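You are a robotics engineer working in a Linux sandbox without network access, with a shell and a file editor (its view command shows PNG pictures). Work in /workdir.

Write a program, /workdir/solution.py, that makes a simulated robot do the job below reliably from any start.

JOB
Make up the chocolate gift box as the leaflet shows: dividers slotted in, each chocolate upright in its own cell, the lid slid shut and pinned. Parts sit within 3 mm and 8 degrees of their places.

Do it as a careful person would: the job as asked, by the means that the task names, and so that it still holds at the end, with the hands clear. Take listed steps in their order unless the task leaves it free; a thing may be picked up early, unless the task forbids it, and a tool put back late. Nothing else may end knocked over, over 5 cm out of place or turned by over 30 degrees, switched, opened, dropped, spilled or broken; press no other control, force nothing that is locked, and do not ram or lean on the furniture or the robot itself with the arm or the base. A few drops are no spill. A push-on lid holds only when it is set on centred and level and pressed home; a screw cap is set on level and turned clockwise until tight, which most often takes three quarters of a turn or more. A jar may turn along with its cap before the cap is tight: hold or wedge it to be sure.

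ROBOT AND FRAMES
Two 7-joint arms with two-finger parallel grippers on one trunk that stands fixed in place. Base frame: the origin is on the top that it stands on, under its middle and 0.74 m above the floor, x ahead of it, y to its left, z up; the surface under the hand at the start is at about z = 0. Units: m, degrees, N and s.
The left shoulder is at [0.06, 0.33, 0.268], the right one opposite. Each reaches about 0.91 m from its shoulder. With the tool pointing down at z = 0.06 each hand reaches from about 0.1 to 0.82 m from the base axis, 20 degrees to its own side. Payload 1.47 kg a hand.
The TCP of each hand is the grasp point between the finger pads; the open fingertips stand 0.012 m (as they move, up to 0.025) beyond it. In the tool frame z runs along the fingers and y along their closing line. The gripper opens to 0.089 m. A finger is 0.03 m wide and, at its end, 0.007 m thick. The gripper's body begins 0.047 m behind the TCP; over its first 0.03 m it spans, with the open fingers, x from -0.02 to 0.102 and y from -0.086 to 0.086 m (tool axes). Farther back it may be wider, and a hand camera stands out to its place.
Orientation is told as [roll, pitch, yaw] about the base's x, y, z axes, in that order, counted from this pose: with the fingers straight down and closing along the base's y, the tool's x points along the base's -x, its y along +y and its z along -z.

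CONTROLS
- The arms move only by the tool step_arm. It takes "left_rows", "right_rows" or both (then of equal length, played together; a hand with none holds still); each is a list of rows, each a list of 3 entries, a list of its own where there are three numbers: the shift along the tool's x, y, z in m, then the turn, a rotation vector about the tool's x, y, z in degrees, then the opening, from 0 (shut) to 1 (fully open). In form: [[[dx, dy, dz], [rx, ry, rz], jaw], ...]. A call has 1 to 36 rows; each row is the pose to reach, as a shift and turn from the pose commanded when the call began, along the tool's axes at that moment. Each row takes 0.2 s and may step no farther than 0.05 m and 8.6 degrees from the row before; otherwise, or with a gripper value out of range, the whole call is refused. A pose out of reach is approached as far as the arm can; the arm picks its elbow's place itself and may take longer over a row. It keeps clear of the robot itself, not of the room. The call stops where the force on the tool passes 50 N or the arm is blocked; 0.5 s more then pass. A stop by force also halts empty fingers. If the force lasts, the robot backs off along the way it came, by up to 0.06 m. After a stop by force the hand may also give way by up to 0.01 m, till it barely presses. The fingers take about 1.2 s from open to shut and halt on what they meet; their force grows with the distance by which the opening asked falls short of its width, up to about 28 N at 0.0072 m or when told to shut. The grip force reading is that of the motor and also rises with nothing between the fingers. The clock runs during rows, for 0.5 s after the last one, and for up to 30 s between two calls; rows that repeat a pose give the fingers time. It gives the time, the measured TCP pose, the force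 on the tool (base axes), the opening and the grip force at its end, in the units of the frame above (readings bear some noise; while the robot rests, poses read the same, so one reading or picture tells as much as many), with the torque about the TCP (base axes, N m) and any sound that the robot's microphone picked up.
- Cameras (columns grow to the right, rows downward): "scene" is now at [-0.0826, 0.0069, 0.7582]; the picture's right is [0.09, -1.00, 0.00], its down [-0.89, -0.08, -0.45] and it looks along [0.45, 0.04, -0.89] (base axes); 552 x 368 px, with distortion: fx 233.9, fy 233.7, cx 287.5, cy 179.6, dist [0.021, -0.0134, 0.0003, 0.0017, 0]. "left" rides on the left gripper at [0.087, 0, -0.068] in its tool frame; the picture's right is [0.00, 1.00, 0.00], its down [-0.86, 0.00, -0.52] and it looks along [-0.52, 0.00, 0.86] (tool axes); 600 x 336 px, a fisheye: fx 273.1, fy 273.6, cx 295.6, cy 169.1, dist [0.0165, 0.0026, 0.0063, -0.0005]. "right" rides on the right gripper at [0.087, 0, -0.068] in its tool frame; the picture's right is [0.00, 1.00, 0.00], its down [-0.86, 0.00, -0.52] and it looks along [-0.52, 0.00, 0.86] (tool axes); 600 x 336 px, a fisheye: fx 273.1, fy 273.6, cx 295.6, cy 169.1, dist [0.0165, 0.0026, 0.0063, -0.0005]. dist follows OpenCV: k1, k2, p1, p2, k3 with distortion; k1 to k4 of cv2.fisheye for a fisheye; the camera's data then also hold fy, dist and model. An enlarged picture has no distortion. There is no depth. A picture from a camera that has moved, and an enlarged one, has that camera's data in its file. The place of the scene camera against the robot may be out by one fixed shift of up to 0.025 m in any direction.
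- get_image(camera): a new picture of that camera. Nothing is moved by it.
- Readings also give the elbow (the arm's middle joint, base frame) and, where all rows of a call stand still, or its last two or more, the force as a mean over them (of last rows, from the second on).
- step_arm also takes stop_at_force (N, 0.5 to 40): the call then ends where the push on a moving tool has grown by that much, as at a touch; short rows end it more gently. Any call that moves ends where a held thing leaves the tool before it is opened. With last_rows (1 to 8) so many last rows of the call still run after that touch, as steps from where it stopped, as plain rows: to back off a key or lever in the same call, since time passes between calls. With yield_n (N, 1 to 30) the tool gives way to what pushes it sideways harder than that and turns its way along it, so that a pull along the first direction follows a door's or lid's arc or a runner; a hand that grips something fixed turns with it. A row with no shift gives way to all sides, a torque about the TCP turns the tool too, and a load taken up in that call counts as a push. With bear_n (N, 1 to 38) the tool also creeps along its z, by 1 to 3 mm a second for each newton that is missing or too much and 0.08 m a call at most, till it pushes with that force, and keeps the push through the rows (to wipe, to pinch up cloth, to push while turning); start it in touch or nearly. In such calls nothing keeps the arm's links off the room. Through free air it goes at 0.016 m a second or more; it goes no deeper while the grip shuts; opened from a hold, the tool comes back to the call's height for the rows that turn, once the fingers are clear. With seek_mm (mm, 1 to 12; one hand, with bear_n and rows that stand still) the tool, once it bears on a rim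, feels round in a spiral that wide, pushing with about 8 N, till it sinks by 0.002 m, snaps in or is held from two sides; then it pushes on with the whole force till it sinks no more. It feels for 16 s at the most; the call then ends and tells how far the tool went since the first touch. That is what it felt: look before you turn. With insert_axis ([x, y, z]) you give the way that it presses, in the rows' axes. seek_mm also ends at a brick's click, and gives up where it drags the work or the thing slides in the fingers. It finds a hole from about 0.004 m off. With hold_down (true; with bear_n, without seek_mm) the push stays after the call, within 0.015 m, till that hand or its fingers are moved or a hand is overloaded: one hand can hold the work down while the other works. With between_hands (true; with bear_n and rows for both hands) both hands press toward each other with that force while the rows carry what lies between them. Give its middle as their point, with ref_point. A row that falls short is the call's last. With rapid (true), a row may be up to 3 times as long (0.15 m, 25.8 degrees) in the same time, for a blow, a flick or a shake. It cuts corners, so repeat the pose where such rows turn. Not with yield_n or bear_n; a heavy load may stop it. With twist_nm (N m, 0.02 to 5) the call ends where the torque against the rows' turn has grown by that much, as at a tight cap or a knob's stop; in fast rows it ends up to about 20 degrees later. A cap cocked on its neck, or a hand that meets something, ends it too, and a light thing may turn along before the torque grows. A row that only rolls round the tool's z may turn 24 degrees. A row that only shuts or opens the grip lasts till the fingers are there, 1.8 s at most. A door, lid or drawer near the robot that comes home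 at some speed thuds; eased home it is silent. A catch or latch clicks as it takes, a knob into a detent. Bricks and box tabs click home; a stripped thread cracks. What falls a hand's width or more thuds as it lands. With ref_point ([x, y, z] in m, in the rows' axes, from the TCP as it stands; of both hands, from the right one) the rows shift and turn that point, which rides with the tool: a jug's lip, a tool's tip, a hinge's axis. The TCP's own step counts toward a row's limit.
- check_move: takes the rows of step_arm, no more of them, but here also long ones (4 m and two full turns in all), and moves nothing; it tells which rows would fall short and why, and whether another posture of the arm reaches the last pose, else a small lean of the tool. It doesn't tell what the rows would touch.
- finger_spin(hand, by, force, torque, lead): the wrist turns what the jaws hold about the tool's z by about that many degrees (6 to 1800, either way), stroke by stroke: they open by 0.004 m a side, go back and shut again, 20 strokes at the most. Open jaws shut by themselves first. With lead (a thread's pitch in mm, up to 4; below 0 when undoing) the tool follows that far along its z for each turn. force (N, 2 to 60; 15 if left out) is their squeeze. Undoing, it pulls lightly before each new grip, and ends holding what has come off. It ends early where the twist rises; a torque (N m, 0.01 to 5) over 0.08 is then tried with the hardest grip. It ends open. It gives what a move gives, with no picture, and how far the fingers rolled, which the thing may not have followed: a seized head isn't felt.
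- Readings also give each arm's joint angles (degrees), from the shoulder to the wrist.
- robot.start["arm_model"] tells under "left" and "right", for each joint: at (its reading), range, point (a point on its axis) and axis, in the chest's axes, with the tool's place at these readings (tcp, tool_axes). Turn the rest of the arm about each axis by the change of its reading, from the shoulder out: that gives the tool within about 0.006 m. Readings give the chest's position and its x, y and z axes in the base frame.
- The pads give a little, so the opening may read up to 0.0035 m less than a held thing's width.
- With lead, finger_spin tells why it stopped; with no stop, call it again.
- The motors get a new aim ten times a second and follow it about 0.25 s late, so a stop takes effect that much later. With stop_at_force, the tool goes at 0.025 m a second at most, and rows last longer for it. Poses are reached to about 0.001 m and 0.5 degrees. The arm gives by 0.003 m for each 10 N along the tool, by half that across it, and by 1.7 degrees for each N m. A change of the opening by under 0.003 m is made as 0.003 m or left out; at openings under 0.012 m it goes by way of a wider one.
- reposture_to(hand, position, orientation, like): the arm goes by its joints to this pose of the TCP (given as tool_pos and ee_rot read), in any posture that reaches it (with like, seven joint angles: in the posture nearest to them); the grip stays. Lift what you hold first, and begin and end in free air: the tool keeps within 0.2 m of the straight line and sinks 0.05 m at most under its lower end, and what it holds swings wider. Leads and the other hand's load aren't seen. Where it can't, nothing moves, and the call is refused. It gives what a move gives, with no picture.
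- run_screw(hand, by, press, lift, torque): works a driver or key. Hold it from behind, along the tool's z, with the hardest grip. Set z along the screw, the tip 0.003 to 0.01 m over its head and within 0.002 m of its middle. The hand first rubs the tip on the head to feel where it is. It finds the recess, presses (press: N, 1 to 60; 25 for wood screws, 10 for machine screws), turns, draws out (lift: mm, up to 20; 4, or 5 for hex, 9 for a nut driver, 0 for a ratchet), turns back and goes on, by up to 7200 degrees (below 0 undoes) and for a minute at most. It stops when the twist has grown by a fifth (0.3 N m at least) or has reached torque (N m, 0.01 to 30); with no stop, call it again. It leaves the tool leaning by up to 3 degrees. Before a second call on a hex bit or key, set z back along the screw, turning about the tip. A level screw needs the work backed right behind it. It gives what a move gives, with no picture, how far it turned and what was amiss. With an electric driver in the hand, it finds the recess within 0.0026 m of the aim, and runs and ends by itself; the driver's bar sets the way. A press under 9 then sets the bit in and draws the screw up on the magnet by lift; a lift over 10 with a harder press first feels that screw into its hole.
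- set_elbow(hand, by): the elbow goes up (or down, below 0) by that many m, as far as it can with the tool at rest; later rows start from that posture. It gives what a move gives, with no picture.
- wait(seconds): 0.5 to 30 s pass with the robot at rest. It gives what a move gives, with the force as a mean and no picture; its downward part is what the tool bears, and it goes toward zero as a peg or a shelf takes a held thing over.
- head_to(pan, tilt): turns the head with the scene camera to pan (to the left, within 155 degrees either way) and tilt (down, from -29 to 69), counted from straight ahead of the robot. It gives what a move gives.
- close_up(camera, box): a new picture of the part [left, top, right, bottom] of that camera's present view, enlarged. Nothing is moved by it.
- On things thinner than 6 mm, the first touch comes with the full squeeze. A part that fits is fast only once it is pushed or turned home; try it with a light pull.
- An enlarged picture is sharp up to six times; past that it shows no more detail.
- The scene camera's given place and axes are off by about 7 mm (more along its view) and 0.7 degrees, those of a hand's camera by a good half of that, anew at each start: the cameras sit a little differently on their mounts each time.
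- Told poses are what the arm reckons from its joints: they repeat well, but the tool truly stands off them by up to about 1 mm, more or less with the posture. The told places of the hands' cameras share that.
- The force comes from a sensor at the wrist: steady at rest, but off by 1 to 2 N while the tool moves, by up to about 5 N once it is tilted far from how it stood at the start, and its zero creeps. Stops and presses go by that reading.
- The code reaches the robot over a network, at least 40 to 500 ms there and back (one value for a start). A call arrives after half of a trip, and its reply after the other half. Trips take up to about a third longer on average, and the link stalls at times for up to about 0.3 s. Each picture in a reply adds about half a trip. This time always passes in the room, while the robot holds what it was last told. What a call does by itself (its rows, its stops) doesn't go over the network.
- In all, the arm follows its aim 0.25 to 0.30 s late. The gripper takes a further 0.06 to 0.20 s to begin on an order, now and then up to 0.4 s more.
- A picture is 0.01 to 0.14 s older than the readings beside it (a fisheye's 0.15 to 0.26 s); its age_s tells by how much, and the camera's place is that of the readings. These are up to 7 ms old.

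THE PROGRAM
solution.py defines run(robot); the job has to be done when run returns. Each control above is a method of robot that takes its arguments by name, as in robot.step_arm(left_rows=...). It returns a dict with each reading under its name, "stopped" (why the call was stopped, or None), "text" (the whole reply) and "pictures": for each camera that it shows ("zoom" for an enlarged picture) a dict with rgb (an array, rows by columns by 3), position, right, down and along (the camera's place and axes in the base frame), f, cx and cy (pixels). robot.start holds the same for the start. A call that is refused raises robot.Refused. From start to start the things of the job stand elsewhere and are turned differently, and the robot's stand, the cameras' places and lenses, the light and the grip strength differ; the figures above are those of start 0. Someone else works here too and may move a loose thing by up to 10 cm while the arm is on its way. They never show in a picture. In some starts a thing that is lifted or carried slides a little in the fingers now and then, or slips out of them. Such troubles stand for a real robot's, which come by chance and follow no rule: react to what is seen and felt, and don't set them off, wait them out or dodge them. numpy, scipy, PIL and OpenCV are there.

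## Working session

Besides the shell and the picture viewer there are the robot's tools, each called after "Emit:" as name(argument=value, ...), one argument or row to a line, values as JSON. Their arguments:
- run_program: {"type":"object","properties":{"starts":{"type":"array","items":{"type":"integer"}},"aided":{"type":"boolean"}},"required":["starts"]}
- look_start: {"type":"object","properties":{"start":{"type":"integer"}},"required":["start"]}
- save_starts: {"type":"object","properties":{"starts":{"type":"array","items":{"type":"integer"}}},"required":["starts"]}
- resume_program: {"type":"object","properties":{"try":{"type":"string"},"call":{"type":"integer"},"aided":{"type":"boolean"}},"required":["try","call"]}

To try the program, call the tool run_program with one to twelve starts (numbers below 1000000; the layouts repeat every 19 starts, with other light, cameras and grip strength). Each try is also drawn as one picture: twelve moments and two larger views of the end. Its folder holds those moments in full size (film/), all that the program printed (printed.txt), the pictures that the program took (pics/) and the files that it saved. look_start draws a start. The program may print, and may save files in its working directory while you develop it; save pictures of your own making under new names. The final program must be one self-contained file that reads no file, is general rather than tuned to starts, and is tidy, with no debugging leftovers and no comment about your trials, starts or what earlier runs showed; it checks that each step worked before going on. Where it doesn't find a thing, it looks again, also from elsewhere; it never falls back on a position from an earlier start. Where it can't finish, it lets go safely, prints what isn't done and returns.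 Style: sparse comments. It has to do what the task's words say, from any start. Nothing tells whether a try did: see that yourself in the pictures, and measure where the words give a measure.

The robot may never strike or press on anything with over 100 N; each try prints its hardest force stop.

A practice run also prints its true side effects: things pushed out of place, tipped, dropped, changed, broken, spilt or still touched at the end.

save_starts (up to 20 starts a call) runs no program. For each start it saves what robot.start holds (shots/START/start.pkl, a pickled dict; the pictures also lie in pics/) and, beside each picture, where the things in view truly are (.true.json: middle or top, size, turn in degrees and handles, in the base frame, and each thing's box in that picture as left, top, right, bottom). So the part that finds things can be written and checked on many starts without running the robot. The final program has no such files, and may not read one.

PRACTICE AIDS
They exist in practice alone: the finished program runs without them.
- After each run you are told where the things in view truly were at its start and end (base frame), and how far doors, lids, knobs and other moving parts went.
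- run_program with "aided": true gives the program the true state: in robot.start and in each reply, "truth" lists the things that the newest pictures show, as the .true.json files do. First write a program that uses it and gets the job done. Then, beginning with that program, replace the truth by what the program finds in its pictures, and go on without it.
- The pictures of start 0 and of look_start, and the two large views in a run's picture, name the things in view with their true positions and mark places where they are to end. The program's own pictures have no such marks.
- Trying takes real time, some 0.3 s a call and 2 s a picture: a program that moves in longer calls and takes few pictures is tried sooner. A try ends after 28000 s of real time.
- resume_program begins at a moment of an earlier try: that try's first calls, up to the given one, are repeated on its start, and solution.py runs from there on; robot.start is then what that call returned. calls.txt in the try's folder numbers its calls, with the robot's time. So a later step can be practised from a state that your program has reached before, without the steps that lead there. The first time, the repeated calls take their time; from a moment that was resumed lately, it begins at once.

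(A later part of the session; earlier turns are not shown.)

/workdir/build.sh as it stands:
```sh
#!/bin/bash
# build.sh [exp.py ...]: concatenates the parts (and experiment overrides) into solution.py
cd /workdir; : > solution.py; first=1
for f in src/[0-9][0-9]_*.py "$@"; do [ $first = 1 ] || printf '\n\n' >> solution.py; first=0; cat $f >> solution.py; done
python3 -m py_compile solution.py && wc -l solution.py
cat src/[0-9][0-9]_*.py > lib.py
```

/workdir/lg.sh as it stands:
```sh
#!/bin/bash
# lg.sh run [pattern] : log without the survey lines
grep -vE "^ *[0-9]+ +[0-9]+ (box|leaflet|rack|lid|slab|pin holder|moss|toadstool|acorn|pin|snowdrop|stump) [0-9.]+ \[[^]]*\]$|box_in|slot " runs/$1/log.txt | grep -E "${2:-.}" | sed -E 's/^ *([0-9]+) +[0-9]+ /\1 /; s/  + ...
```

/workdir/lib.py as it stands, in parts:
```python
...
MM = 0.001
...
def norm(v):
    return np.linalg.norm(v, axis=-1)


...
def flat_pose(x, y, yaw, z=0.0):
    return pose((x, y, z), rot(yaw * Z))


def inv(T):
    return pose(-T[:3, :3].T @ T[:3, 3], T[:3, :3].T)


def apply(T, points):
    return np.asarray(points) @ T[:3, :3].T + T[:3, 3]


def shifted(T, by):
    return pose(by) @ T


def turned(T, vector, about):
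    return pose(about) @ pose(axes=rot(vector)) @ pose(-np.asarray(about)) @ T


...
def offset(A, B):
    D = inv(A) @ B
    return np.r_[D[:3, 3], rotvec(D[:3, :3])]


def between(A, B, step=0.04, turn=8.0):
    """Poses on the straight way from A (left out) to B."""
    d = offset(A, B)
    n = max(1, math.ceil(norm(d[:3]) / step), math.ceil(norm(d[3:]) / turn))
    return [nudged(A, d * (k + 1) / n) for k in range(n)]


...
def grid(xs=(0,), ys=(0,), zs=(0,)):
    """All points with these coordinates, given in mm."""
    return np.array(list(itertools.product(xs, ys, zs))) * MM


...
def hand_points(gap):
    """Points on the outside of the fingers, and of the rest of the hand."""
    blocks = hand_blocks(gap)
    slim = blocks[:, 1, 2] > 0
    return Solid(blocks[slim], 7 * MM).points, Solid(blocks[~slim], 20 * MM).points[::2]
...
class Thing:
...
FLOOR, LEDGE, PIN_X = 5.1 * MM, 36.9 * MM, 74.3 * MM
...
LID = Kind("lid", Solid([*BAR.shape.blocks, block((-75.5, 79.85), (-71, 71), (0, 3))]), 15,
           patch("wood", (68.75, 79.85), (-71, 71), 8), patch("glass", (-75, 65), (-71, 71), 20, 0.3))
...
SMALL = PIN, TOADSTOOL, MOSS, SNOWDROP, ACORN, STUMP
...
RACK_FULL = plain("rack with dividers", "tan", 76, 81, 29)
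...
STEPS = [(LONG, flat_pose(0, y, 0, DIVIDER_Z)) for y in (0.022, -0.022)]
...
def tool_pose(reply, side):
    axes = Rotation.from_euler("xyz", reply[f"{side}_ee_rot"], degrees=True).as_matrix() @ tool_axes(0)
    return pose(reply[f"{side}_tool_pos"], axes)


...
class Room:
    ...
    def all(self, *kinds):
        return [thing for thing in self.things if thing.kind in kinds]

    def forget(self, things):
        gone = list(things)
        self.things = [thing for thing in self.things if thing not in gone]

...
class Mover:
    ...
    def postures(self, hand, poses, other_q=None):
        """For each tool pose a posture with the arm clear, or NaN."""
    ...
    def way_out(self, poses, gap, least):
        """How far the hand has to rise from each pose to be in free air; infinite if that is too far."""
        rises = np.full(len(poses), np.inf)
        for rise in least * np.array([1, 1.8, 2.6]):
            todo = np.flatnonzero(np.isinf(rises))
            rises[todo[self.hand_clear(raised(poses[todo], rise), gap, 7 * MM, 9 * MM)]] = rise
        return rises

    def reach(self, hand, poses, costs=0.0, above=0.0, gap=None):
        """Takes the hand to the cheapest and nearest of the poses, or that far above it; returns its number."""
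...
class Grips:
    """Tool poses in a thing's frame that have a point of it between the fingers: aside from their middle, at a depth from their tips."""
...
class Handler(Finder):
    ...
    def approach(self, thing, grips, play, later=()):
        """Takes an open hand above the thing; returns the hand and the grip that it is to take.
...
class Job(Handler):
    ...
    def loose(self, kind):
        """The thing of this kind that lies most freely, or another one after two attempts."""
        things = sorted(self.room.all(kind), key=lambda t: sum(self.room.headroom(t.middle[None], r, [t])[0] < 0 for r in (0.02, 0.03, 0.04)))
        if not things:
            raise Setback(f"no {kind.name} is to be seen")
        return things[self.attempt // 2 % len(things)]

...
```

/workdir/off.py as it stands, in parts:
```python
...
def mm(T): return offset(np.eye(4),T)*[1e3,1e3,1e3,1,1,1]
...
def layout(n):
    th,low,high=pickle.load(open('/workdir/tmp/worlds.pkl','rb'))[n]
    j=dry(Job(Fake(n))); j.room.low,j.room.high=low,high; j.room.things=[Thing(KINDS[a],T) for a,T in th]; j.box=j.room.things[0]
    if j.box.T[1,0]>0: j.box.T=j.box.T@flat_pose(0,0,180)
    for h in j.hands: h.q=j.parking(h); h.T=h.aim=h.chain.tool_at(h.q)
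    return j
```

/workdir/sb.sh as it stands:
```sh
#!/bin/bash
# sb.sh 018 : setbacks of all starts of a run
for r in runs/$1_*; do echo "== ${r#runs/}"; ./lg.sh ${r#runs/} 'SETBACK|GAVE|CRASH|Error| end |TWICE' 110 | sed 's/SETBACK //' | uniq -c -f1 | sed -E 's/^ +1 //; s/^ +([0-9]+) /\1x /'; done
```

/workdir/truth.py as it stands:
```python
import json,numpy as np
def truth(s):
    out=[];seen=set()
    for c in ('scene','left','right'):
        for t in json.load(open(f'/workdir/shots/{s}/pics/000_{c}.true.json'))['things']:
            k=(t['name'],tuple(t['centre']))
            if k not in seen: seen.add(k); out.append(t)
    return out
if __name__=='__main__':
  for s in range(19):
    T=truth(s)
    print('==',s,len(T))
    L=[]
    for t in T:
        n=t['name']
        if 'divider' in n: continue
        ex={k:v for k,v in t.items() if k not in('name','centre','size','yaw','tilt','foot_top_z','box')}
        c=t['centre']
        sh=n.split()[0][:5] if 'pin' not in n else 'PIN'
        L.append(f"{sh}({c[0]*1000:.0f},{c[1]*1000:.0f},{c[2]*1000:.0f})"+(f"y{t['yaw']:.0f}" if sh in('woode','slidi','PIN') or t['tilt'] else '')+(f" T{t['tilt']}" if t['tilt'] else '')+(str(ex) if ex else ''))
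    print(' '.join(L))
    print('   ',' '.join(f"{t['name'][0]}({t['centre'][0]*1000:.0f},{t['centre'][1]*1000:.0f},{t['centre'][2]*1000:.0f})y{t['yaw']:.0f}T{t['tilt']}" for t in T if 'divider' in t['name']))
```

Emit:
run_program(
  starts=[61,80,79,98,62,65,67,68,70,75,73,72],
  aided=true,
)

```text
start 61: the program ran to its end; ended at 1701 s after 976 calls; force stops 0; side effects: none; picture: runs/027_start61/film.png
truly, at the start (base frame, m): wooden chocolate box middle [0.185, -0.104, 0.023], turned -88.0 degrees; long divider middle [0.116, -0.513, 0.019], turned -103.0 degrees; long divider middle [0.157, -0.522, 0.019], turned -103.0 degrees; short divider middle [0.198, -0.532, 0.019], turned -103.0 degrees; short divider middle [0.239, -0.541, 0.019], turned -103.0 degrees; moss chocolate middle [0.257, 0.198, 0.013], turned 136.0 degrees; toadstool chocolate middle [0.06, -0.08, 0.014], turned -132.0 degrees; stump chocolate middle [0.305, -0.023, 0.012], turned -11.0 degrees; snowdrop chocolate middle [0.32, 0.05, 0.011], turned -46.0 degrees; acorn chocolate middle [0.077, 0.046, 0.013], turned -85.0 degrees; moss chocolate middle [0.206, 0.153, 0.025], turned 111.0 degrees; toadstool chocolate middle [0.082, 0.095, 0.013], turned -83.0 degrees; stump chocolate middle [0.116, 0.237, 0.012], turned 151.0 degrees; snowdrop chocolate middle [0.068, -0.204, 0.014], turned 30.0 degrees; sliding lid middle [0.228, -0.306, 0.009], turned -89.0 degrees; toadstool lock pin middle [0.016, 0.189, 0.006], turned -143.0 degrees
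truly, at the end (base frame, m): wooden chocolate box middle [0.186, -0.103, 0.023], turned -87.0 degrees; long divider middle [0.208, -0.102, 0.015], turned -87.0 degrees; long divider middle [0.163, -0.105, 0.015], turned -87.0 degrees; short divider middle [0.187, -0.127, 0.015], turned -177.0 degrees; short divider middle [0.184, -0.08, 0.015], turned 3.0 degrees; moss chocolate middle [0.189, -0.151, 0.018], turned 133.0 degrees; toadstool chocolate middle [0.227, -0.054, 0.019], turned 179.0 degrees; stump chocolate middle [0.23, -0.1, 0.017], turned 13.0 degrees; snowdrop chocolate middle [0.232, -0.149, 0.019], turned -136.0 degrees; acorn chocolate middle [0.186, -0.103, 0.02], turned 4.0 degrees; moss chocolate middle [0.14, -0.059, 0.018], turned 2.0 degrees; toadstool chocolate middle [0.143, -0.106, 0.019], turned -42.0 degrees; stump chocolate middle [0.144, -0.152, 0.017], turned -178.0 degrees; snowdrop chocolate middle [0.183, -0.056, 0.019], turned 42.0 degrees; sliding lid middle [0.25, -0.304, 0.009], turned -91.0 degrees; toadstool lock pin middle [0.016, 0.189, 0.006], turned -143.0 degrees

start 80: the program ran to its end; ended at 2089 s after 1163 calls; force stops 0; side effects: none; picture: runs/027_start80/film.png
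truly, at the start (base frame, m): wooden chocolate box middle [0.185, -0.104, 0.023], turned -88.0 degrees; long divider middle [0.116, -0.513, 0.019], turned -103.0 degrees; long divider middle [0.157, -0.522, 0.019], turned -103.0 degrees; short divider middle [0.198, -0.532, 0.019], turned -103.0 degrees; short divider middle [0.239, -0.541, 0.019], turned -103.0 degrees; moss chocolate middle [0.257, 0.198, 0.013], turned 136.0 degrees; toadstool chocolate middle [0.06, -0.08, 0.014], turned -132.0 degrees; stump chocolate middle [0.305, -0.023, 0.012], turned -11.0 degrees; snowdrop chocolate middle [0.32, 0.05, 0.011], turned -46.0 degrees; acorn chocolate middle [0.077, 0.046, 0.013], turned -85.0 degrees; moss chocolate middle [0.206, 0.153, 0.025], turned 111.0 degrees; toadstool chocolate middle [0.082, 0.095, 0.013], turned -83.0 degrees; stump chocolate middle [0.116, 0.237, 0.012], turned 151.0 degrees; snowdrop chocolate middle [0.068, -0.204, 0.014], turned 30.0 degrees; sliding lid middle [0.228, -0.306, 0.009], turned -89.0 degrees; toadstool lock pin middle [0.016, 0.189, 0.006], turned -143.0 degrees
truly, at the end (base frame, m): wooden chocolate box middle [0.185, -0.104, 0.023], turned -87.0 degrees; long divider middle [0.207, -0.103, 0.015], turned -87.0 degrees; long divider middle [0.163, -0.105, 0.015], turned -87.0 degrees; short divider middle [0.185, -0.128, 0.015], turned -177.0 degrees; short divider middle [0.184, -0.08, 0.015], turned -177.0 degrees; moss chocolate middle [0.187, -0.153, 0.018], turned 144.0 degrees; toadstool chocolate middle [0.228, -0.055, 0.019], turned 178.0 degrees; stump chocolate middle [0.228, -0.102, 0.017], turned 22.0 degrees; snowdrop chocolate middle [0.182, -0.058, 0.019], turned -95.0 degrees; acorn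 chocolate middle [0.184, -0.104, 0.02], turned -103.0 degrees; moss chocolate middle [0.138, -0.06, 0.018], turned -61.0 degrees; toadstool chocolate middle [0.141, -0.106, 0.019], turned -42.0 degrees; stump chocolate middle [0.144, -0.153, 0.017], turned 57.0 degrees; snowdrop chocolate middle [0.23, -0.149, 0.019], turned -92.0 degrees; sliding lid middle [0.241, -0.306, 0.009], turned -90.0 degrees; toadstool lock pin middle [0.016, 0.189, 0.006], turned -143.0 degrees

start 79: the program ran to its end; ended at 1202 s after 704 calls; force stops 0; side effects: none; picture: runs/027_start79/film.png
truly, at the start (base frame, m): wooden chocolate box middle [0.348, 0.058, 0.023], turned -93.0 degrees; long divider middle [0.334, -0.328, 0.019], turned -84.0 degrees; long divider middle [0.376, -0.324, 0.019], turned -84.0 degrees; short divider middle [0.417, -0.319, 0.019], turned -84.0 degrees; short divider middle [0.459, -0.315, 0.019], turned -84.0 degrees; moss chocolate middle [0.459, 0.245, 0.013], turned 46.0 degrees; toadstool chocolate middle [0.326, 0.334, 0.026], turned -143.0 degrees; stump chocolate middle [0.303, 0.213, 0.024], turned 161.0 degrees; snowdrop chocolate middle [0.456, 0.178, 0.014], turned -13.0 degrees; acorn chocolate middle [0.461, 0.084, 0.015], turned 84.0 degrees; moss chocolate middle [0.145, 0.262, 0.013], turned -113.0 degrees; toadstool chocolate middle [0.266, 0.432, 0.014], turned -133.0 degrees; stump chocolate middle [0.232, 0.386, 0.012], turned -179.0 degrees; snowdrop chocolate middle [0.225, 0.129, 0.014], turned 134.0 degrees; sliding lid middle [0.293, -0.131, 0.009], turned -84.0 degrees; toadstool lock pin middle [0.461, 0.309, 0.007], turned -9.0 degrees
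truly, at the end (base frame, m): wooden chocolate box middle [0.35, 0.167, 0.023], turned -74.0 degrees; long divider middle [0.371, 0.172, 0.015], turned -75.0 degrees; long divider middle [0.329, 0.16, 0.015], turned -75.0 degrees; short divider middle [0.356, 0.144, 0.015], turned 15.0 degrees; short divider middle [0.344, 0.189, 0.015], turned 15.0 degrees; moss chocolate middle [0.295, 0.2, 0.018], turned 50.0 degrees; toadstool chocolate middle [0.308, 0.154, 0.019], turned 143.0 degrees; stump chocolate middle [0.318, 0.108, 0.017], turned 70.0 degrees; snowdrop chocolate middle [0.338, 0.212, 0.019], turned -53.0 degrees; acorn chocolate middle [0.35, 0.166, 0.02], turned 60.0 degrees; moss chocolate middle [0.363, 0.121, 0.018], turned -125.0 degrees; toadstool chocolate middle [0.382, 0.224, 0.019], turned -104.0 degrees; stump chocolate middle [0.393, 0.177, 0.017], turned 140.0 degrees; snowdrop chocolate middle [0.405, 0.133, 0.019], turned 161.0 degrees; sliding lid middle [0.351, 0.165, 0.046], turned -74.0 degrees; toadstool lock pin middle [0.37, 0.096, 0.051], turned 131.0 degrees

start 98: the program ran to its end; ended at 1477 s after 738 calls; force stops 0; side effects: none; picture: runs/027_start98/film.png
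truly, at the start (base frame, m): wooden chocolate box middle [0.348, 0.058, 0.023], turned -93.0 degrees; long divider middle [0.334, -0.328, 0.019], turned -84.0 degrees; long divider middle [0.376, -0.324, 0.019], turned -84.0 degrees; short divider middle [0.417, -0.319, 0.019], turned -84.0 degrees; short divider middle [0.459, -0.315, 0.019], turned -84.0 degrees; moss chocolate middle [0.459, 0.245, 0.013], turned 46.0 degrees; toadstool chocolate middle [0.326, 0.334, 0.026], turned -143.0 degrees; stump chocolate middle [0.303, 0.213, 0.024], turned 161.0 degrees; snowdrop chocolate middle [0.456, 0.178, 0.014], turned -13.0 degrees; acorn chocolate middle [0.461, 0.084, 0.015], turned 84.0 degrees; moss chocolate middle [0.145, 0.262, 0.013], turned -113.0 degrees; toadstool chocolate middle [0.266, 0.432, 0.014], turned -133.0 degrees; stump chocolate middle [0.232, 0.386, 0.012], turned -179.0 degrees; snowdrop chocolate middle [0.225, 0.129, 0.014], turned 134.0 degrees; sliding lid middle [0.293, -0.131, 0.009], turned -84.0 degrees; toadstool lock pin middle [0.461, 0.309, 0.007], turned -9.0 degrees
truly, at the end (base frame, m): wooden chocolate box middle [0.349, 0.058, 0.023], turned -92.0 degrees; long divider middle [0.372, 0.058, 0.015], turned -92.0 degrees; long divider middle [0.328, 0.059, 0.015], turned -92.0 degrees; short divider middle [0.349, 0.035, 0.015], turned -2.0 degrees; short divider middle [0.351, 0.082, 0.015], turned -2.0 degrees; moss chocolate middle [0.348, 0.011, 0.018], turned 79.0 degrees; toadstool chocolate middle [0.326, 0.334, 0.026], turned -143.0 degrees; stump chocolate middle [0.395, 0.057, 0.017], turned 112.0 degrees; snowdrop chocolate middle [0.351, 0.105, 0.019], turned 20.0 degrees; acorn chocolate middle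 [0.35, 0.058, 0.02], turned 52.0 degrees; moss chocolate middle [0.14, 0.269, 0.013], turned -116.0 degrees; toadstool chocolate middle [0.396, 0.103, 0.019], turned -121.0 degrees; stump chocolate middle [0.232, 0.386, 0.012], turned -179.0 degrees; snowdrop chocolate middle [0.392, 0.01, 0.019], turned 140.0 degrees; sliding lid middle [0.293, -0.131, 0.009], turned -84.0 degrees; toadstool lock pin middle [0.461, 0.309, 0.007], turned -9.0 degrees

start 62: the program ran to its end; ended at 1307 s after 728 calls; force stops 0; side effects: none; picture: runs/027_start62/film.png
truly, at the start (base frame, m): wooden chocolate box middle [0.283, -0.075, 0.023], turned -85.0 degrees; long divider middle [0.364, -0.492, 0.019], turned -65.0 degrees; long divider middle [0.402, -0.474, 0.019], turned -65.0 degrees; short divider middle [0.44, -0.457, 0.019], turned -65.0 degrees; short divider middle [0.478, -0.439, 0.019], turned -65.0 degrees; moss chocolate middle [0.399, 0.242, 0.013], turned -108.0 degrees; toadstool chocolate middle [0.41, 0.18, 0.014], turned -115.0 degrees; stump chocolate middle [0.187, 0.19, 0.012], turned -107.0 degrees; snowdrop chocolate middle [0.403, 0.019, 0.011], turned 48.0 degrees; acorn chocolate middle [0.157, -0.028, 0.015], turned 146.0 degrees; moss chocolate middle [0.355, 0.191, 0.025], turned -36.0 degrees; toadstool chocolate middle [0.347, 0.364, 0.014], turned -169.0 degrees; stump chocolate middle [0.407, -0.172, 0.012], turned 124.0 degrees; snowdrop chocolate middle [0.151, -0.186, 0.014], turned -172.0 degrees; sliding lid middle [0.295, -0.26, 0.009], turned -93.0 degrees; toadstool lock pin middle [0.117, 0.223, 0.006], turned -79.0 degrees
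truly, at the end (base frame, m): wooden chocolate box middle [0.282, -0.075, 0.023], turned -85.0 degrees; long divider middle [0.304, -0.073, 0.015], turned -85.0 degrees; long divider middle [0.26, -0.077, 0.015], turned -85.0 degrees; short divider middle [0.284, -0.099, 0.015], turned 5.0 degrees; short divider middle [0.28, -0.052, 0.015], turned 5.0 degrees; moss chocolate middle [0.289, -0.122, 0.018], turned 135.0 degrees; toadstool chocolate middle [0.239, -0.079, 0.019], turned -113.0 degrees; stump chocolate middle [0.326, -0.071, 0.017], turned 103.0 degrees; snowdrop chocolate middle [0.277, -0.027, 0.019], turned -165.0 degrees; acorn chocolate middle [0.282, -0.075, 0.02], turned -161.0 degrees; moss chocolate middle [0.234, -0.033, 0.018], turned -56.0 degrees; toadstool chocolate middle [0.321, -0.024, 0.019], turned -176.0 degrees; stump chocolate middle [0.242, -0.126, 0.017], turned 149.0 degrees; snowdrop chocolate middle [0.329, -0.117, 0.019], turned 169.0 degrees; sliding lid middle [0.282, -0.077, 0.046], turned -85.0 degrees; toadstool lock pin middle [0.289, -0.148, 0.051], turned -114.0 degrees

start 65: the program ran to its end; ended at 1131 s after 586 calls; force stops 0; side effects: none; picture: runs/027_start65/film.png
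truly, at the start (base frame, m): wooden chocolate box middle [0.373, -0.045, 0.023], turned -90.0 degrees; long divider middle [0.186, -0.418, 0.019], turned -76.0 degrees; long divider middle [0.226, -0.408, 0.019], turned -76.0 degrees; short divider middle [0.267, -0.398, 0.019], turned -76.0 degrees; short divider middle [0.308, -0.387, 0.019], turned -76.0 degrees; moss chocolate middle [0.309, 0.131, 0.025], turned -132.0 degrees; toadstool chocolate middle [0.476, 0.168, 0.014], turned 121.0 degrees; stump chocolate middle [0.357, 0.402, 0.012], turned -97.0 degrees; snowdrop chocolate middle [0.474, 0.083, 0.014], turned -68.0 degrees; acorn chocolate middle [0.205, -0.063, 0.015], turned -93.0 degrees; moss chocolate middle [0.322, 0.219, 0.025], turned 179.0 degrees; toadstool chocolate middle [0.279, 0.35, 0.014], turned -63.0 degrees; stump chocolate middle [0.468, 0.296, 0.012], turned -15.0 degrees; snowdrop chocolate middle [0.238, 0.25, 0.014], turned -20.0 degrees; sliding lid middle [0.335, -0.225, 0.009], turned -90.0 degrees; toadstool lock pin middle [0.4, 0.374, 0.03], turned -16.0 degrees
truly, at the end (base frame, m): wooden chocolate box middle [0.374, -0.045, 0.023], turned -90.0 degrees; long divider middle [0.396, -0.045, 0.015], turned -90.0 degrees; long divider middle [0.352, -0.045, 0.015], turned -90.0 degrees; short divider middle [0.374, -0.069, 0.015], turned 0.0 degrees; short divider middle [0.374, -0.021, 0.015], turned 0.0 degrees; moss chocolate middle [0.33, 0.001, 0.018], turned -151.0 degrees; toadstool chocolate middle [0.331, -0.046, 0.019], turned 93.0 degrees; stump chocolate middle [0.418, -0.045, 0.017], turned -171.0 degrees; snowdrop chocolate middle [0.418, -0.091, 0.019], turned 97.0 degrees; acorn chocolate middle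 [0.373, -0.045, 0.02], turned -158.0 degrees; moss chocolate middle [0.374, -0.093, 0.018], turned -159.0 degrees; toadstool chocolate middle [0.417, 0.002, 0.019], turned 72.0 degrees; stump chocolate middle [0.331, -0.093, 0.017], turned 32.0 degrees; snowdrop chocolate middle [0.374, 0.002, 0.019], turned -122.0 degrees; sliding lid middle [0.374, -0.047, 0.046], turned -90.0 degrees; toadstool lock pin middle [0.375, -0.119, 0.051], turned 155.0 degrees

start 67: the program ran to its end; ended at 1088 s after 626 calls; force stops 0; side effects: none; picture: runs/027_start67/film.png
truly, at the start (base frame, m): wooden chocolate box middle [0.348, -0.026, 0.023], turned -90.0 degrees; long divider middle [0.343, -0.468, 0.019], turned -61.0 degrees; long divider middle [0.379, -0.448, 0.019], turned -61.0 degrees; short divider middle [0.416, -0.428, 0.019], turned -61.0 degrees; short divider middle [0.453, -0.407, 0.019], turned -61.0 degrees; moss chocolate middle [0.46, 0.122, 0.013], turned 139.0 degrees; toadstool chocolate middle [0.422, 0.327, 0.014], turned 117.0 degrees; stump chocolate middle [0.453, -0.025, 0.012], turned 4.0 degrees; snowdrop chocolate middle [0.488, 0.23, 0.014], turned -77.0 degrees; acorn chocolate middle [0.285, 0.383, 0.015], turned -127.0 degrees; moss chocolate middle [0.466, 0.027, 0.013], turned -29.0 degrees; toadstool chocolate middle [0.405, 0.068, 0.013], turned -175.0 degrees; stump chocolate middle [0.357, 0.267, 0.024], turned -54.0 degrees; snowdrop chocolate middle [0.221, 0.266, 0.014], turned -78.0 degrees; sliding lid middle [0.397, -0.244, 0.009], turned -87.0 degrees; toadstool lock pin middle [0.211, -0.033, 0.006], turned -145.0 degrees
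truly, at the end (base frame, m): wooden chocolate box middle [0.349, -0.025, 0.023], turned -90.0 degrees; long divider middle [0.371, -0.025, 0.015], turned 90.0 degrees; long divider middle [0.326, -0.025, 0.015], turned 90.0 degrees; short divider middle [0.348, -0.049, 0.015], turned 0.0 degrees; short divider middle [0.349, -0.002, 0.015], turned 0.0 degrees; moss chocolate middle [0.305, 0.021, 0.018], turned 127.0 degrees; toadstool chocolate middle [0.392, 0.022, 0.019], turned -18.0 degrees; stump chocolate middle [0.305, -0.072, 0.017], turned 18.0 degrees; snowdrop chocolate middle [0.393, -0.072, 0.019], turned 71.0 degrees; acorn chocolate middle [0.349, -0.025, 0.02], turned 40.0 degrees; moss chocolate middle [0.352, -0.073, 0.018], turned -67.0 degrees; toadstool chocolate middle [0.304, -0.026, 0.019], turned -72.0 degrees; stump chocolate middle [0.393, -0.025, 0.017], turned -27.0 degrees; snowdrop chocolate middle [0.348, 0.022, 0.019], turned -143.0 degrees; sliding lid middle [0.349, -0.028, 0.046], turned -90.0 degrees; toadstool lock pin middle [0.35, -0.1, 0.051], turned -112.0 degrees

start 68: the program ran to its end; ended at 1653 s after 792 calls; force stops 0; side effects: none; picture: runs/027_start68/film.png
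truly, at the start (base frame, m): wooden chocolate box middle [0.278, -0.129, 0.023], turned -98.0 degrees; long divider middle [0.143, -0.546, 0.019], turned -68.0 degrees; long divider middle [0.182, -0.53, 0.019], turned -68.0 degrees; short divider middle [0.221, -0.514, 0.019], turned -68.0 degrees; short divider middle [0.259, -0.498, 0.019], turned -68.0 degrees; moss chocolate middle [0.238, 0.313, 0.013], turned 18.0 degrees; toadstool chocolate middle [0.348, 0.054, 0.014], turned 21.0 degrees; stump chocolate middle [0.271, 0.132, 0.024], turned 100.0 degrees; snowdrop chocolate middle [0.126, 0.178, 0.014], turned 135.0 degrees; acorn chocolate middle [0.101, -0.092, 0.015], turned -31.0 degrees; moss chocolate middle [0.141, -0.174, 0.013], turned -169.0 degrees; toadstool chocolate middle [0.318, -0.033, 0.013], turned -4.0 degrees; stump chocolate middle [0.363, 0.198, 0.012], turned -167.0 degrees; snowdrop chocolate middle [0.191, 0.15, 0.026], turned 27.0 degrees; sliding lid middle [0.242, -0.328, 0.009], turned -97.0 degrees; toadstool lock pin middle [0.324, 0.358, 0.006], turned -151.0 degrees
truly, at the end (base frame, m): wooden chocolate box middle [0.279, -0.128, 0.023], turned -98.0 degrees; long divider middle [0.3, -0.131, 0.015], turned -98.0 degrees; long divider middle [0.257, -0.125, 0.015], turned 82.0 degrees; short divider middle [0.275, -0.151, 0.015], turned -8.0 degrees; short divider middle [0.282, -0.104, 0.015], turned 172.0 degrees; moss chocolate middle [0.272, -0.174, 0.018], turned 177.0 degrees; toadstool chocolate middle [0.329, -0.087, 0.019], turned -121.0 degrees; stump chocolate middle [0.322, -0.134, 0.017], turned 38.0 degrees; snowdrop chocolate middle [0.286, -0.082, 0.019], turned -48.0 degrees; acorn chocolate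 middle [0.279, -0.128, 0.02], turned -131.0 degrees; moss chocolate middle [0.242, -0.076, 0.018], turned 11.0 degrees; toadstool chocolate middle [0.236, -0.122, 0.019], turned -73.0 degrees; stump chocolate middle [0.228, -0.169, 0.017], turned 46.0 degrees; snowdrop chocolate middle [0.316, -0.181, 0.019], turned -43.0 degrees; sliding lid middle [0.278, -0.129, 0.046], turned -98.0 degrees; toadstool lock pin middle [0.268, -0.201, 0.051], turned 174.0 degrees

start 70: the program ran to its end; ended at 1045 s after 625 calls; force stops 0; side effects: none; picture: runs/027_start70/film.png
truly, at the start (base frame, m): wooden chocolate box middle [0.301, -0.231, 0.023], turned -90.0 degrees; long divider middle [0.296, -0.599, 0.019], turned -101.0 degrees; long divider middle [0.337, -0.607, 0.019], turned -101.0 degrees; short divider middle [0.378, -0.615, 0.019], turned -101.0 degrees; short divider middle [0.419, -0.623, 0.019], turned -101.0 degrees; moss chocolate middle [0.214, 0.049, 0.025], turned 9.0 degrees; toadstool chocolate middle [0.35, 0.19, 0.014], turned 10.0 degrees; stump chocolate middle [0.418, -0.103, 0.012], turned -91.0 degrees; snowdrop chocolate middle [0.169, -0.311, 0.014], turned 77.0 degrees; acorn chocolate middle [0.144, -0.243, 0.015], turned -50.0 degrees; moss chocolate middle [0.417, 0.129, 0.013], turned -6.0 degrees; toadstool chocolate middle [0.209, 0.139, 0.014], turned -46.0 degrees; stump chocolate middle [0.418, 0.0, 0.012], turned -105.0 degrees; snowdrop chocolate middle [0.368, 0.036, 0.026], turned -171.0 degrees; sliding lid middle [0.317, -0.422, 0.009], turned -99.0 degrees; toadstool lock pin middle [0.267, 0.195, 0.006], turned 49.0 degrees
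truly, at the end (base frame, m): wooden chocolate box middle [0.301, -0.23, 0.023], turned -90.0 degrees; long divider middle [0.323, -0.231, 0.015], turned -90.0 degrees; long divider middle [0.279, -0.231, 0.015], turned -90.0 degrees; short divider middle [0.301, -0.254, 0.015], turned 0.0 degrees; short divider middle [0.302, -0.207, 0.015], turned 0.0 degrees; moss chocolate middle [0.301, -0.277, 0.018], turned 71.0 degrees; toadstool chocolate middle [0.257, -0.23, 0.019], turned -46.0 degrees; stump chocolate middle [0.345, -0.23, 0.017], turned -45.0 degrees; snowdrop chocolate middle [0.301, -0.183, 0.019], turned 124.0 degrees; acorn chocolate middle [0.301, -0.23, 0.02], turned 3.0 degrees; moss chocolate middle [0.257, -0.184, 0.018], turned -18.0 degrees; toadstool chocolate middle [0.344, -0.182, 0.019], turned 52.0 degrees; stump chocolate middle [0.258, -0.277, 0.017], turned -106.0 degrees; snowdrop chocolate middle [0.345, -0.277, 0.019], turned 0.0 degrees; sliding lid middle [0.301, -0.232, 0.046], turned -90.0 degrees; toadstool lock pin middle [0.302, -0.304, 0.051], turned 10.0 degrees

start 75: the program ran to its end; ended at 1222 s after 699 calls; force stops 0; side effects: none; picture: runs/027_start75/film.png
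truly, at the start (base frame, m): wooden chocolate box middle [0.298, -0.226, 0.023], turned -90.0 degrees; long divider middle [0.285, -0.661, 0.019], turned -64.0 degrees; long divider middle [0.322, -0.642, 0.019], turned -64.0 degrees; short divider middle [0.36, -0.624, 0.019], turned -64.0 degrees; short divider middle [0.398, -0.605, 0.019], turned -64.0 degrees; moss chocolate middle [0.34, 0.208, 0.013], turned 33.0 degrees; toadstool chocolate middle [0.184, -0.211, 0.014], turned 169.0 degrees; stump chocolate middle [0.263, -0.048, 0.024], turned -161.0 degrees; snowdrop chocolate middle [0.408, -0.203, 0.014], turned 136.0 degrees; acorn chocolate middle [0.203, -0.073, 0.027], turned 35.0 degrees; moss chocolate middle [0.213, 0.128, 0.013], turned -19.0 degrees; toadstool chocolate middle [0.404, 0.109, 0.014], turned 36.0 degrees; stump chocolate middle [0.41, 0.047, 0.012], turned 60.0 degrees; snowdrop chocolate middle [0.415, -0.309, 0.014], turned -11.0 degrees; sliding lid middle [0.263, -0.405, 0.009], turned -89.0 degrees; toadstool lock pin middle [0.153, 0.132, 0.006], turned -75.0 degrees
truly, at the end (base frame, m): wooden chocolate box middle [0.299, -0.226, 0.023], turned -90.0 degrees; long divider middle [0.321, -0.226, 0.015], turned 90.0 degrees; long divider middle [0.277, -0.226, 0.015], turned 90.0 degrees; short divider middle [0.299, -0.25, 0.015], turned 0.0 degrees; short divider middle [0.299, -0.203, 0.015], turned 0.0 degrees; moss chocolate middle [0.255, -0.18, 0.018], turned 7.0 degrees; toadstool chocolate middle [0.256, -0.227, 0.019], turned 116.0 degrees; stump chocolate middle [0.343, -0.226, 0.017], turned -117.0 degrees; snowdrop chocolate middle [0.343, -0.274, 0.019], turned -126.0 degrees; acorn chocolate middle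 [0.299, -0.227, 0.02], turned -3.0 degrees; moss chocolate middle [0.299, -0.273, 0.018], turned -147.0 degrees; toadstool chocolate middle [0.343, -0.18, 0.019], turned -90.0 degrees; stump chocolate middle [0.255, -0.273, 0.017], turned 135.0 degrees; snowdrop chocolate middle [0.299, -0.179, 0.019], turned -50.0 degrees; sliding lid middle [0.299, -0.229, 0.046], turned -90.0 degrees; toadstool lock pin middle [0.298, -0.301, 0.051], turned -61.0 degrees

start 73: the program ran to its end; ended at 1140 s after 689 calls; force stops 0; side effects: none; picture: runs/027_start73/film.png
truly, at the start (base frame, m): wooden chocolate box middle [0.345, -0.033, 0.023], turned -87.0 degrees; long divider middle [0.242, -0.447, 0.019], turned -79.0 degrees; long divider middle [0.283, -0.439, 0.019], turned -79.0 degrees; short divider middle [0.324, -0.432, 0.019], turned -79.0 degrees; short divider middle [0.366, -0.424, 0.019], turned -79.0 degrees; moss chocolate middle [0.463, 0.121, 0.013], turned 37.0 degrees; toadstool chocolate middle [0.172, 0.201, 0.014], turned 157.0 degrees; stump chocolate middle [0.427, 0.316, 0.012], turned -62.0 degrees; snowdrop chocolate middle [0.255, 0.07, 0.011], turned 169.0 degrees; acorn chocolate middle [0.463, -0.11, 0.015], turned -71.0 degrees; moss chocolate middle [0.21, 0.03, 0.013], turned 119.0 degrees; toadstool chocolate middle [0.232, 0.308, 0.013], turned -123.0 degrees; stump chocolate middle [0.5, 0.259, 0.012], turned -68.0 degrees; snowdrop chocolate middle [0.392, 0.213, 0.011], turned 48.0 degrees; sliding lid middle [0.271, -0.234, 0.009], turned -89.0 degrees; toadstool lock pin middle [0.246, 0.347, 0.006], turned 42.0 degrees
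truly, at the end (base frame, m): wooden chocolate box middle [0.345, -0.032, 0.023], turned -87.0 degrees; long divider middle [0.367, -0.031, 0.015], turned 92.0 degrees; long divider middle [0.323, -0.033, 0.015], turned -88.0 degrees; short divider middle [0.346, -0.055, 0.015], turned 3.0 degrees; short divider middle [0.345, -0.008, 0.015], turned 3.0 degrees; moss chocolate middle [0.348, -0.079, 0.018], turned 88.0 degrees; toadstool chocolate middle [0.387, 0.016, 0.019], turned -50.0 degrees; stump chocolate middle [0.39, -0.029, 0.017], turned -115.0 degrees; snowdrop chocolate middle [0.343, 0.015, 0.019], turned -24.0 degrees; acorn chocolate middle [0.346, -0.031, 0.02], turned -23.0 degrees; moss chocolate middle [0.299, 0.013, 0.018], turned 137.0 degrees; toadstool chocolate middle [0.302, -0.034, 0.019], turned 47.0 degrees; stump chocolate middle [0.304, -0.08, 0.017], turned -14.0 degrees; snowdrop chocolate middle [0.391, -0.076, 0.019], turned 106.0 degrees; sliding lid middle [0.346, -0.033, 0.046], turned -87.0 degrees; toadstool lock pin middle [0.349, -0.106, 0.051], turned -49.0 degrees

start 72: the program ran to its end; ended at 1354 s after 778 calls; force stops 0; side effects: none; picture: runs/027_start72/film.png
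truly, at the start (base frame, m): wooden chocolate box middle [0.344, -0.032, 0.023], turned -83.0 degrees; long divider middle [0.259, -0.417, 0.019], turned -93.0 degrees; long divider middle [0.3, -0.419, 0.019], turned -93.0 degrees; short divider middle [0.342, -0.421, 0.019], turned -93.0 degrees; short divider middle [0.384, -0.423, 0.019], turned -93.0 degrees; moss chocolate middle [0.36, 0.244, 0.025], turned -72.0 degrees; toadstool chocolate middle [0.398, 0.4, 0.014], turned 151.0 degrees; stump chocolate middle [0.2, 0.1, 0.012], turned 8.0 degrees; snowdrop chocolate middle [0.344, 0.409, 0.014], turned 40.0 degrees; acorn chocolate middle [0.225, -0.082, 0.015], turned 92.0 degrees; moss chocolate middle [0.203, 0.284, 0.013], turned 157.0 degrees; toadstool chocolate middle [0.473, 0.055, 0.014], turned 9.0 degrees; stump chocolate middle [0.416, 0.149, 0.017], turned 138.0 degrees; snowdrop chocolate middle [0.19, 0.028, 0.014], turned -157.0 degrees; sliding lid middle [0.392, -0.223, 0.009], turned -94.0 degrees; toadstool lock pin middle [0.554, 0.317, 0.006], turned -4.0 degrees
truly, at the end (base frame, m): wooden chocolate box middle [0.346, -0.031, 0.023], turned -83.0 degrees; long divider middle [0.368, -0.028, 0.015], turned -83.0 degrees; long divider middle [0.324, -0.033, 0.015], turned -83.0 degrees; short divider middle [0.349, -0.054, 0.015], turned 7.0 degrees; short divider middle [0.343, -0.008, 0.015], turned 7.0 degrees; moss chocolate middle [0.352, -0.077, 0.018], turned -60.0 degrees; toadstool chocolate middle [0.303, -0.036, 0.019], turned 56.0 degrees; stump chocolate middle [0.389, -0.025, 0.017], turned -38.0 degrees; snowdrop chocolate middle [0.395, -0.071, 0.019], turned -61.0 degrees; acorn chocolate middle [0.346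, -0.031, 0.02], turned 28.0 degrees; moss chocolate middle [0.297, 0.011, 0.018], turned -120.0 degrees; toadstool chocolate middle [0.383, 0.021, 0.019], turned -88.0 degrees; stump chocolate middle [0.308, -0.083, 0.017], turned 170.0 degrees; snowdrop chocolate middle [0.34, 0.016, 0.019], turned 137.0 degrees; sliding lid middle [0.346, -0.033, 0.046], turned -83.0 degrees; toadstool lock pin middle [0.354, -0.105, 0.051], turned 160.0 degrees
```

```bash
cd /workdir; ./sb.sh 027
```

```text
== 027_start61
189 LOOK TWICE {'pin': 1, 'toadstool': -1}
6x 1233 the right hand finds no free way
1701 end NOT DONE 13
== 027_start62
403 the toadstool slipped out of the fingers
1307 end done 15
== 027_start65
633 the moss is not where it was
1131 end done 15
== 027_start67
1088 end done 15
== 027_start68
589 the fingers missed the stump
669 LOOK TWICE {'acorn': -1}
1528 the left hand was stopped as it rose
1606 LOOK TWICE {'pin': -1}
1652 end done 15
== 027_start70
1045 end done 15
== 027_start72
442 the snowdrop is not where it should be
2x 903 the stump slipped out of the fingers
1354 end done 15
== 027_start73
1140 end done 15
== 027_start75
857 the toadstool slipped out of the fingers
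857 the right hand was stopped as it rose
989 the lid slipped out of the fingers
1222 end done 15
== 027_start79
980 the box is not where it should be
1202 end done 15
== 027_start80
504 the snowdrop slipped out of the fingers
591 LOOK TWICE {'acorn': -1, 'stump': 1}
3x 1126 the left hand finds no free way
6x 1610 the right hand finds no free way
2088 end NOT DONE 13
== 027_start98
578 the snowdrop is not where it should be
855 the moss slipped out of the fingers
905 LOOK TWICE {'snowdrop': 3}
3x 964 the moss slipped out of the fingers
1316 LOOK TWICE {'snowdrop': 2}
2x 1386 the moss slipped out of the fingers
1477 end NOT DONE 10
```

```bash
cd /workdir && sed -n '/STEP lid/,$p' runs/027_start61/log.txt | grep -vE "^ *[0-9]+ +[0-9]+ (box|leaflet|rack|lid|slab|pin holder|moss|toadstool|acorn|pin|snowdrop|stump) [0-9.]+ \[[^]]*\]$|box_in" | head -24 | sed -E 's/  +/ /g' | cut -c1-200
```

```text
1200 1614 STEP lid [0. 0.]
1219 1631 LID [ 227.67 -303.33 0. -0.13 -0.3 -89.25] 0.84
1219 1631 refit lid [ 0.03 -0.01 -0.03 0.07 -0.16 -0.01] 0.83
1219 1631 true-est lid [ 0.33 -0.49 0.02] tilt 0 0 dyaw 0.3
1224 1635 approach lid right 270.0 -20.0 0.0 -5.2 cost 11.9
1224 1637 refit lid [ 0.48 0.14 0.01 0.07 0. -0.05] 0.93
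1230 1642 grasp lid 0.0111 0.0116 19.9 [-1. 0. -1.1]
1233 1645 SETBACK the right hand finds no free way
1233 1645 STEP lid [0. 0.]
1237 1650 stop step_arm 722 stopped in row 9 (right hand): touch
1300 1717 refit box [ 0.43 -0.93 0.02 0.06 0. 0.07] 0.9
1300 1718 refit lid's bar [ 2.82 -0.36 -0.25 -0.06 -0.12 -0.05] 0.46
1320 1735 LID [ 231.42 -302.59 0.07 0.04 -0.48 -89.67] 0.9
1320 1736 refit lid [ 0.04 -0.03 -0.02 0.23 -0.15 -0.03] 0.89
1320 1736 true-est lid [ 0.64 -0.22 0.01] tilt 0 0 dyaw -0.3
1325 1739 approach lid right 270.0 -20.0 0.0 -5.2 cost 11.9
1325 1740 refit lid [ 0.51 0.34 0.02 -0.06 0.01 -0.02] 0.93
1331 1744 grasp lid 0.0111 0.0116 19.7 [-1.2 0.3 -0.9]
1333 1747 SETBACK the right hand finds no free way
1333 1747 STEP lid [0. 0.]
1338 1751 stop step_arm 774 stopped in row 9 (right hand): touch
1388 1805 refit box [ 0.05 -0.19 -0.02 -0.04 -0.04 0.02] 0.94
1388 1806 refit lid's bar [ 0.07 0.58 -1.68 0.04 0.7 -0.04] 0.37
1401 1815 LID [ 235.32 -302.21 0.24 -0.09 -0.59 -89.89] 0.89
```

```bash
cd /workdir && grep -nE '^ *(7(0[5-9]|1[0-9]|2[0-2]))\b' runs/027_start61/calls.txt | cut -c1-160; python3 - <<'EOF'
from off import *
lib.note=lambda *a: print(*a)
j=layout(4); j.room.forget(j.room.all(RACK_FULL,*SMALL)); lid=j.loose(LID); place=STEPS[13][1]
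lid.T=flat_pose(.2277,-.3033,-89.25); j.box.T=flat_pose(.186,-.103,-87)
grips = Grips((PIN_X, 0, 4 * MM), 11.1 * MM, (90, 270), range(-30, 31, 5), (0,), np.arange(0, -8, -1.3))
grips.costs = abs(grips.lean) / 3 - grips.depth + np.where(15 * np.sin(np.radians(abs(grips.lean))) + grips.depth < 0.1, 0, np.inf)
h,g=j.approach(lid,grips,.014,[[j.box.T @ shifted(place, by)] for by in grid((0, 152), zs=(0, 30))])
j.room.forget([lid]); h.load=Thing(LID,inv(g)); h.gap=0
L=shifted(place,(.149,0,0)); goal=j.box.T@turned(L,-2*Y,apply(L,-.0755*X))@g
print(mm(goal), j.way_out(goal[None],0,.03), j.postures(h,goal[None]), h.q)
try: print(j.reach(h,[goal],above=.03))
except Setback as e: print(e)
f,b=hand_points(0); P=apply(goal,np.r_[f,b]); d=norm(P[:,:2]-h.chain.shoulder[:2]); print(d.min(),P[d.argmin()],np.r_[f,b][d.argmin()])
EOF
```

```text
705:705 1212.8 s close_up
706:706 1217.7 s reposture_to
707:707 1218.8 s wait
708:708 1218.9 s close_up
709:709 1221.7 s step_arm
710:710 1223.2 s reposture_to
711:711 1223.2 s check_move
712:712 1224.3 s wait
713:713 1224.4 s close_up
714:714 1225.5 s step_arm
715:715 1228.1 s step_arm
716:716 1230.1 s step_arm
717:717 1231.5 s step_arm
718:718 1232.7 s reposture_to
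719:719 1233.8 s reposture_to
720:720 1233.9 s check_move
721:721 1234.9 s step_arm
722:722 1237.3 s step_arm
approach lid right 270.0 -20.0 0.0 -5.2 cost 11.9
[ 207.9  -324.24   74.39  174.78    4.04  -30.74] [0.03] [[  4.23 -34.44   0.   173.35  -1.66  61.15   2.64]] [-10.69 -26.2    0.04 166.55  -4.48  59.36  -8.45]
0
0.12560686846033323 [ 0.19 -0.32  0.06] [-0.01 -0.    0.02]
```

```bash
cd /workdir && cat > src/e14.py <<'EOF'
def run(robot):
    s = robot.start
    T = tool_pose(s, 'right'); print(np.round(T[:3,3],3), s['right_joint angles'])
    for name, d in (('down30', (0,0,-.03)), ('down15', (0,0,-.015)), ('down30 +x10', (.01,0,-.03)), ('down30 +y100', (0,.1,-.03))):
        rows = [[*offset(T, P).reshape(2, 3).tolist(), 0.0] for P in between(T, shifted(T, d), .005)]
        print(name, robot.check_move(right_rows=rows)['text'][:700])
EOF
./build.sh src/e14.py
```

```text
2023 solution.py
```

Emit:
resume_program(
  try="027_start61",
  call=719,
  aided=true,
)

```text
start 61: the program ran to its end; ended at 1235 s after 4 calls; force stops 0; side effects: bb lid is still touched; picture: runs/028_start61/film.png
truly, at the start (base frame, m): wooden chocolate box middle [0.185, -0.104, 0.023], turned -88.0 degrees; long divider middle [0.116, -0.513, 0.019], turned -103.0 degrees; long divider middle [0.157, -0.522, 0.019], turned -103.0 degrees; short divider middle [0.198, -0.532, 0.019], turned -103.0 degrees; short divider middle [0.239, -0.541, 0.019], turned -103.0 degrees; moss chocolate middle [0.257, 0.198, 0.013], turned 136.0 degrees; toadstool chocolate middle [0.06, -0.08, 0.014], turned -132.0 degrees; stump chocolate middle [0.305, -0.023, 0.012], turned -11.0 degrees; snowdrop chocolate middle [0.32, 0.05, 0.011], turned -46.0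 degrees; acorn chocolate middle [0.077, 0.046, 0.013], turned -85.0 degrees; moss chocolate middle [0.206, 0.153, 0.025], turned 111.0 degrees; toadstool chocolate middle [0.082, 0.095, 0.013], turned -83.0 degrees; stump chocolate middle [0.116, 0.237, 0.012], turned 151.0 degrees; snowdrop chocolate middle [0.068, -0.204, 0.014], turned 30.0 degrees; sliding lid middle [0.228, -0.306, 0.009], turned -89.0 degrees; toadstool lock pin middle [0.016, 0.189, 0.006], turned -143.0 degrees
truly, at the end (base frame, m): wooden chocolate box middle [0.186, -0.103, 0.023], turned -87.0 degrees; long divider middle [0.207, -0.102, 0.015], turned -87.0 degrees; long divider middle [0.163, -0.104, 0.015], turned -87.0 degrees; short divider middle [0.187, -0.127, 0.015], turned -177.0 degrees; short divider middle [0.184, -0.08, 0.015], turned 3.0 degrees; moss chocolate middle [0.19, -0.152, 0.018], turned 133.0 degrees; toadstool chocolate middle [0.227, -0.054, 0.019], turned 179.0 degrees; stump chocolate middle [0.23, -0.1, 0.017], turned 13.0 degrees; snowdrop chocolate middle [0.232, -0.149, 0.019], turned -136.0 degrees; acorn chocolate middle [0.186, -0.103, 0.02], turned 4.0 degrees; moss chocolate middle [0.14, -0.059, 0.018], turned 2.0 degrees; toadstool chocolate middle [0.141, -0.106, 0.019], turned -42.0 degrees; stump chocolate middle [0.144, -0.153, 0.017], turned -178.0 degrees; snowdrop chocolate middle [0.183, -0.056, 0.019], turned 42.0 degrees; sliding lid middle [0.232, -0.305, 0.059], turned -89.0 degrees; toadstool lock pin middle [0.016, 0.189, 0.006], turned -143.0 degrees
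[ 0.239 -0.377  0.083] [-10.0, -26.3, -0.2, 166.5, -4.8, 59.6, -7.6]
down30 every row is in reach
down15 every row is in reach
down30 +x10 every row is in reach
down30 +y100 every row is in reach
```

```bash
cd /workdir && cat > src/e14.py <<'EOF'
def run(robot):
    s = robot.start
    print(s['text'][:400]); print(s['left_tool_pos'], s['left_joint angles'])
    T = tool_pose(s, 'right'); print(np.round(T[:3,3],3), s['right_joint angles'])
EOF
./build.sh src/e14.py
```

```text
2021 solution.py
```

Emit:
resume_program(
  try="027_start61",
  call=718,
  aided=true,
)

```text
start 61: the program ran to its end; ended at 1234 s after 0 calls; force stops 0; side effects: bb lid is still touched; picture: runs/029_start61/film.png
truly, at the start (base frame, m): wooden chocolate box middle [0.185, -0.104, 0.023], turned -88.0 degrees; long divider middle [0.116, -0.513, 0.019], turned -103.0 degrees; long divider middle [0.157, -0.522, 0.019], turned -103.0 degrees; short divider middle [0.198, -0.532, 0.019], turned -103.0 degrees; short divider middle [0.239, -0.541, 0.019], turned -103.0 degrees; moss chocolate middle [0.257, 0.198, 0.013], turned 136.0 degrees; toadstool chocolate middle [0.06, -0.08, 0.014], turned -132.0 degrees; stump chocolate middle [0.305, -0.023, 0.012], turned -11.0 degrees; snowdrop chocolate middle [0.32, 0.05, 0.011], turned -46.0 degrees; acorn chocolate middle [0.077, 0.046, 0.013], turned -85.0 degrees; moss chocolate middle [0.206, 0.153, 0.025], turned 111.0 degrees; toadstool chocolate middle [0.082, 0.095, 0.013], turned -83.0 degrees; stump chocolate middle [0.116, 0.237, 0.012], turned 151.0 degrees; snowdrop chocolate middle [0.068, -0.204, 0.014], turned 30.0 degrees; sliding lid middle [0.228, -0.306, 0.009], turned -89.0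 degrees; toadstool lock pin middle [0.016, 0.189, 0.006], turned -143.0 degrees
truly, at the end (base frame, m): wooden chocolate box middle [0.186, -0.103, 0.023], turned -87.0 degrees; long divider middle [0.207, -0.102, 0.015], turned -87.0 degrees; long divider middle [0.163, -0.104, 0.015], turned -87.0 degrees; short divider middle [0.187, -0.127, 0.015], turned -177.0 degrees; short divider middle [0.184, -0.08, 0.015], turned 3.0 degrees; moss chocolate middle [0.19, -0.152, 0.018], turned 133.0 degrees; toadstool chocolate middle [0.227, -0.054, 0.019], turned 179.0 degrees; stump chocolate middle [0.23, -0.1, 0.017], turned 13.0 degrees; snowdrop chocolate middle [0.232, -0.149, 0.019], turned -136.0 degrees; acorn chocolate middle [0.186, -0.103, 0.02], turned 4.0 degrees; moss chocolate middle [0.14, -0.059, 0.018], turned 2.0 degrees; toadstool chocolate middle [0.141, -0.106, 0.019], turned -42.0 degrees; stump chocolate middle [0.144, -0.153, 0.017], turned -178.0 degrees; snowdrop chocolate middle [0.183, -0.056, 0.019], turned 42.0 degrees; sliding lid middle [0.199, -0.258, 0.072], turned -80.0 degrees; toadstool lock pin middle [0.016, 0.189, 0.006], turned -143.0 degrees
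time_s: 1233.6
left_tool_pos: [0.1113, 0.6262, 0.3267]
left_ee_rot: [-0.2, 0.3, 110.3]
left_wrist_force: [-0.6, -0.4, -0.2]
left_moment: [0.06, -0.1, 0.0]
left_opening: 0.0888
left_grasp_force: 0.0
left_joint angles: [-79.9, -34.8, -0.4, 131.8, 0.1, 83.1, -150.0]
left_elbow: [0.038, 0.2081, 0.5391]
right_tool_pos: [0.2162, -0.3248, 0.1105]
right_ee_rot: [2.6, -18.1, -176.6]
right_wrist_force: [19.
[0.1113, 0.6262, 0.3267] [-79.9, -34.8, -0.4, 131.8, 0.1, 83.1, -150.0]
[ 0.216 -0.325  0.11 ] [4.3, -41.6, 0.7, 170.2, -1.8, 69.5, 1.9]
```

```bash
cd /workdir && ls runs/029_start61 runs/029_start61/film | head -40; python3 -c "
import cv2;i=cv2.imread('runs/029_start61/film.png');print(i.shape); h=i.shape[0]; cv2.imwrite('tmp/m.png',i[int(h*.55):])"
```

```text
runs/029_start61:
calls.txt
film
film.png
printed.txt
solution.py

runs/029_start61/film:
00_0s.png
01_44s.png
02_100s.png
03_157s.png
04_224s.png
05_312s.png
06_388s.png
07_538s.png
08_739s.png
09_910s.png
10_1065s.png
11_1234s.png
(1000, 1280, 3)
```

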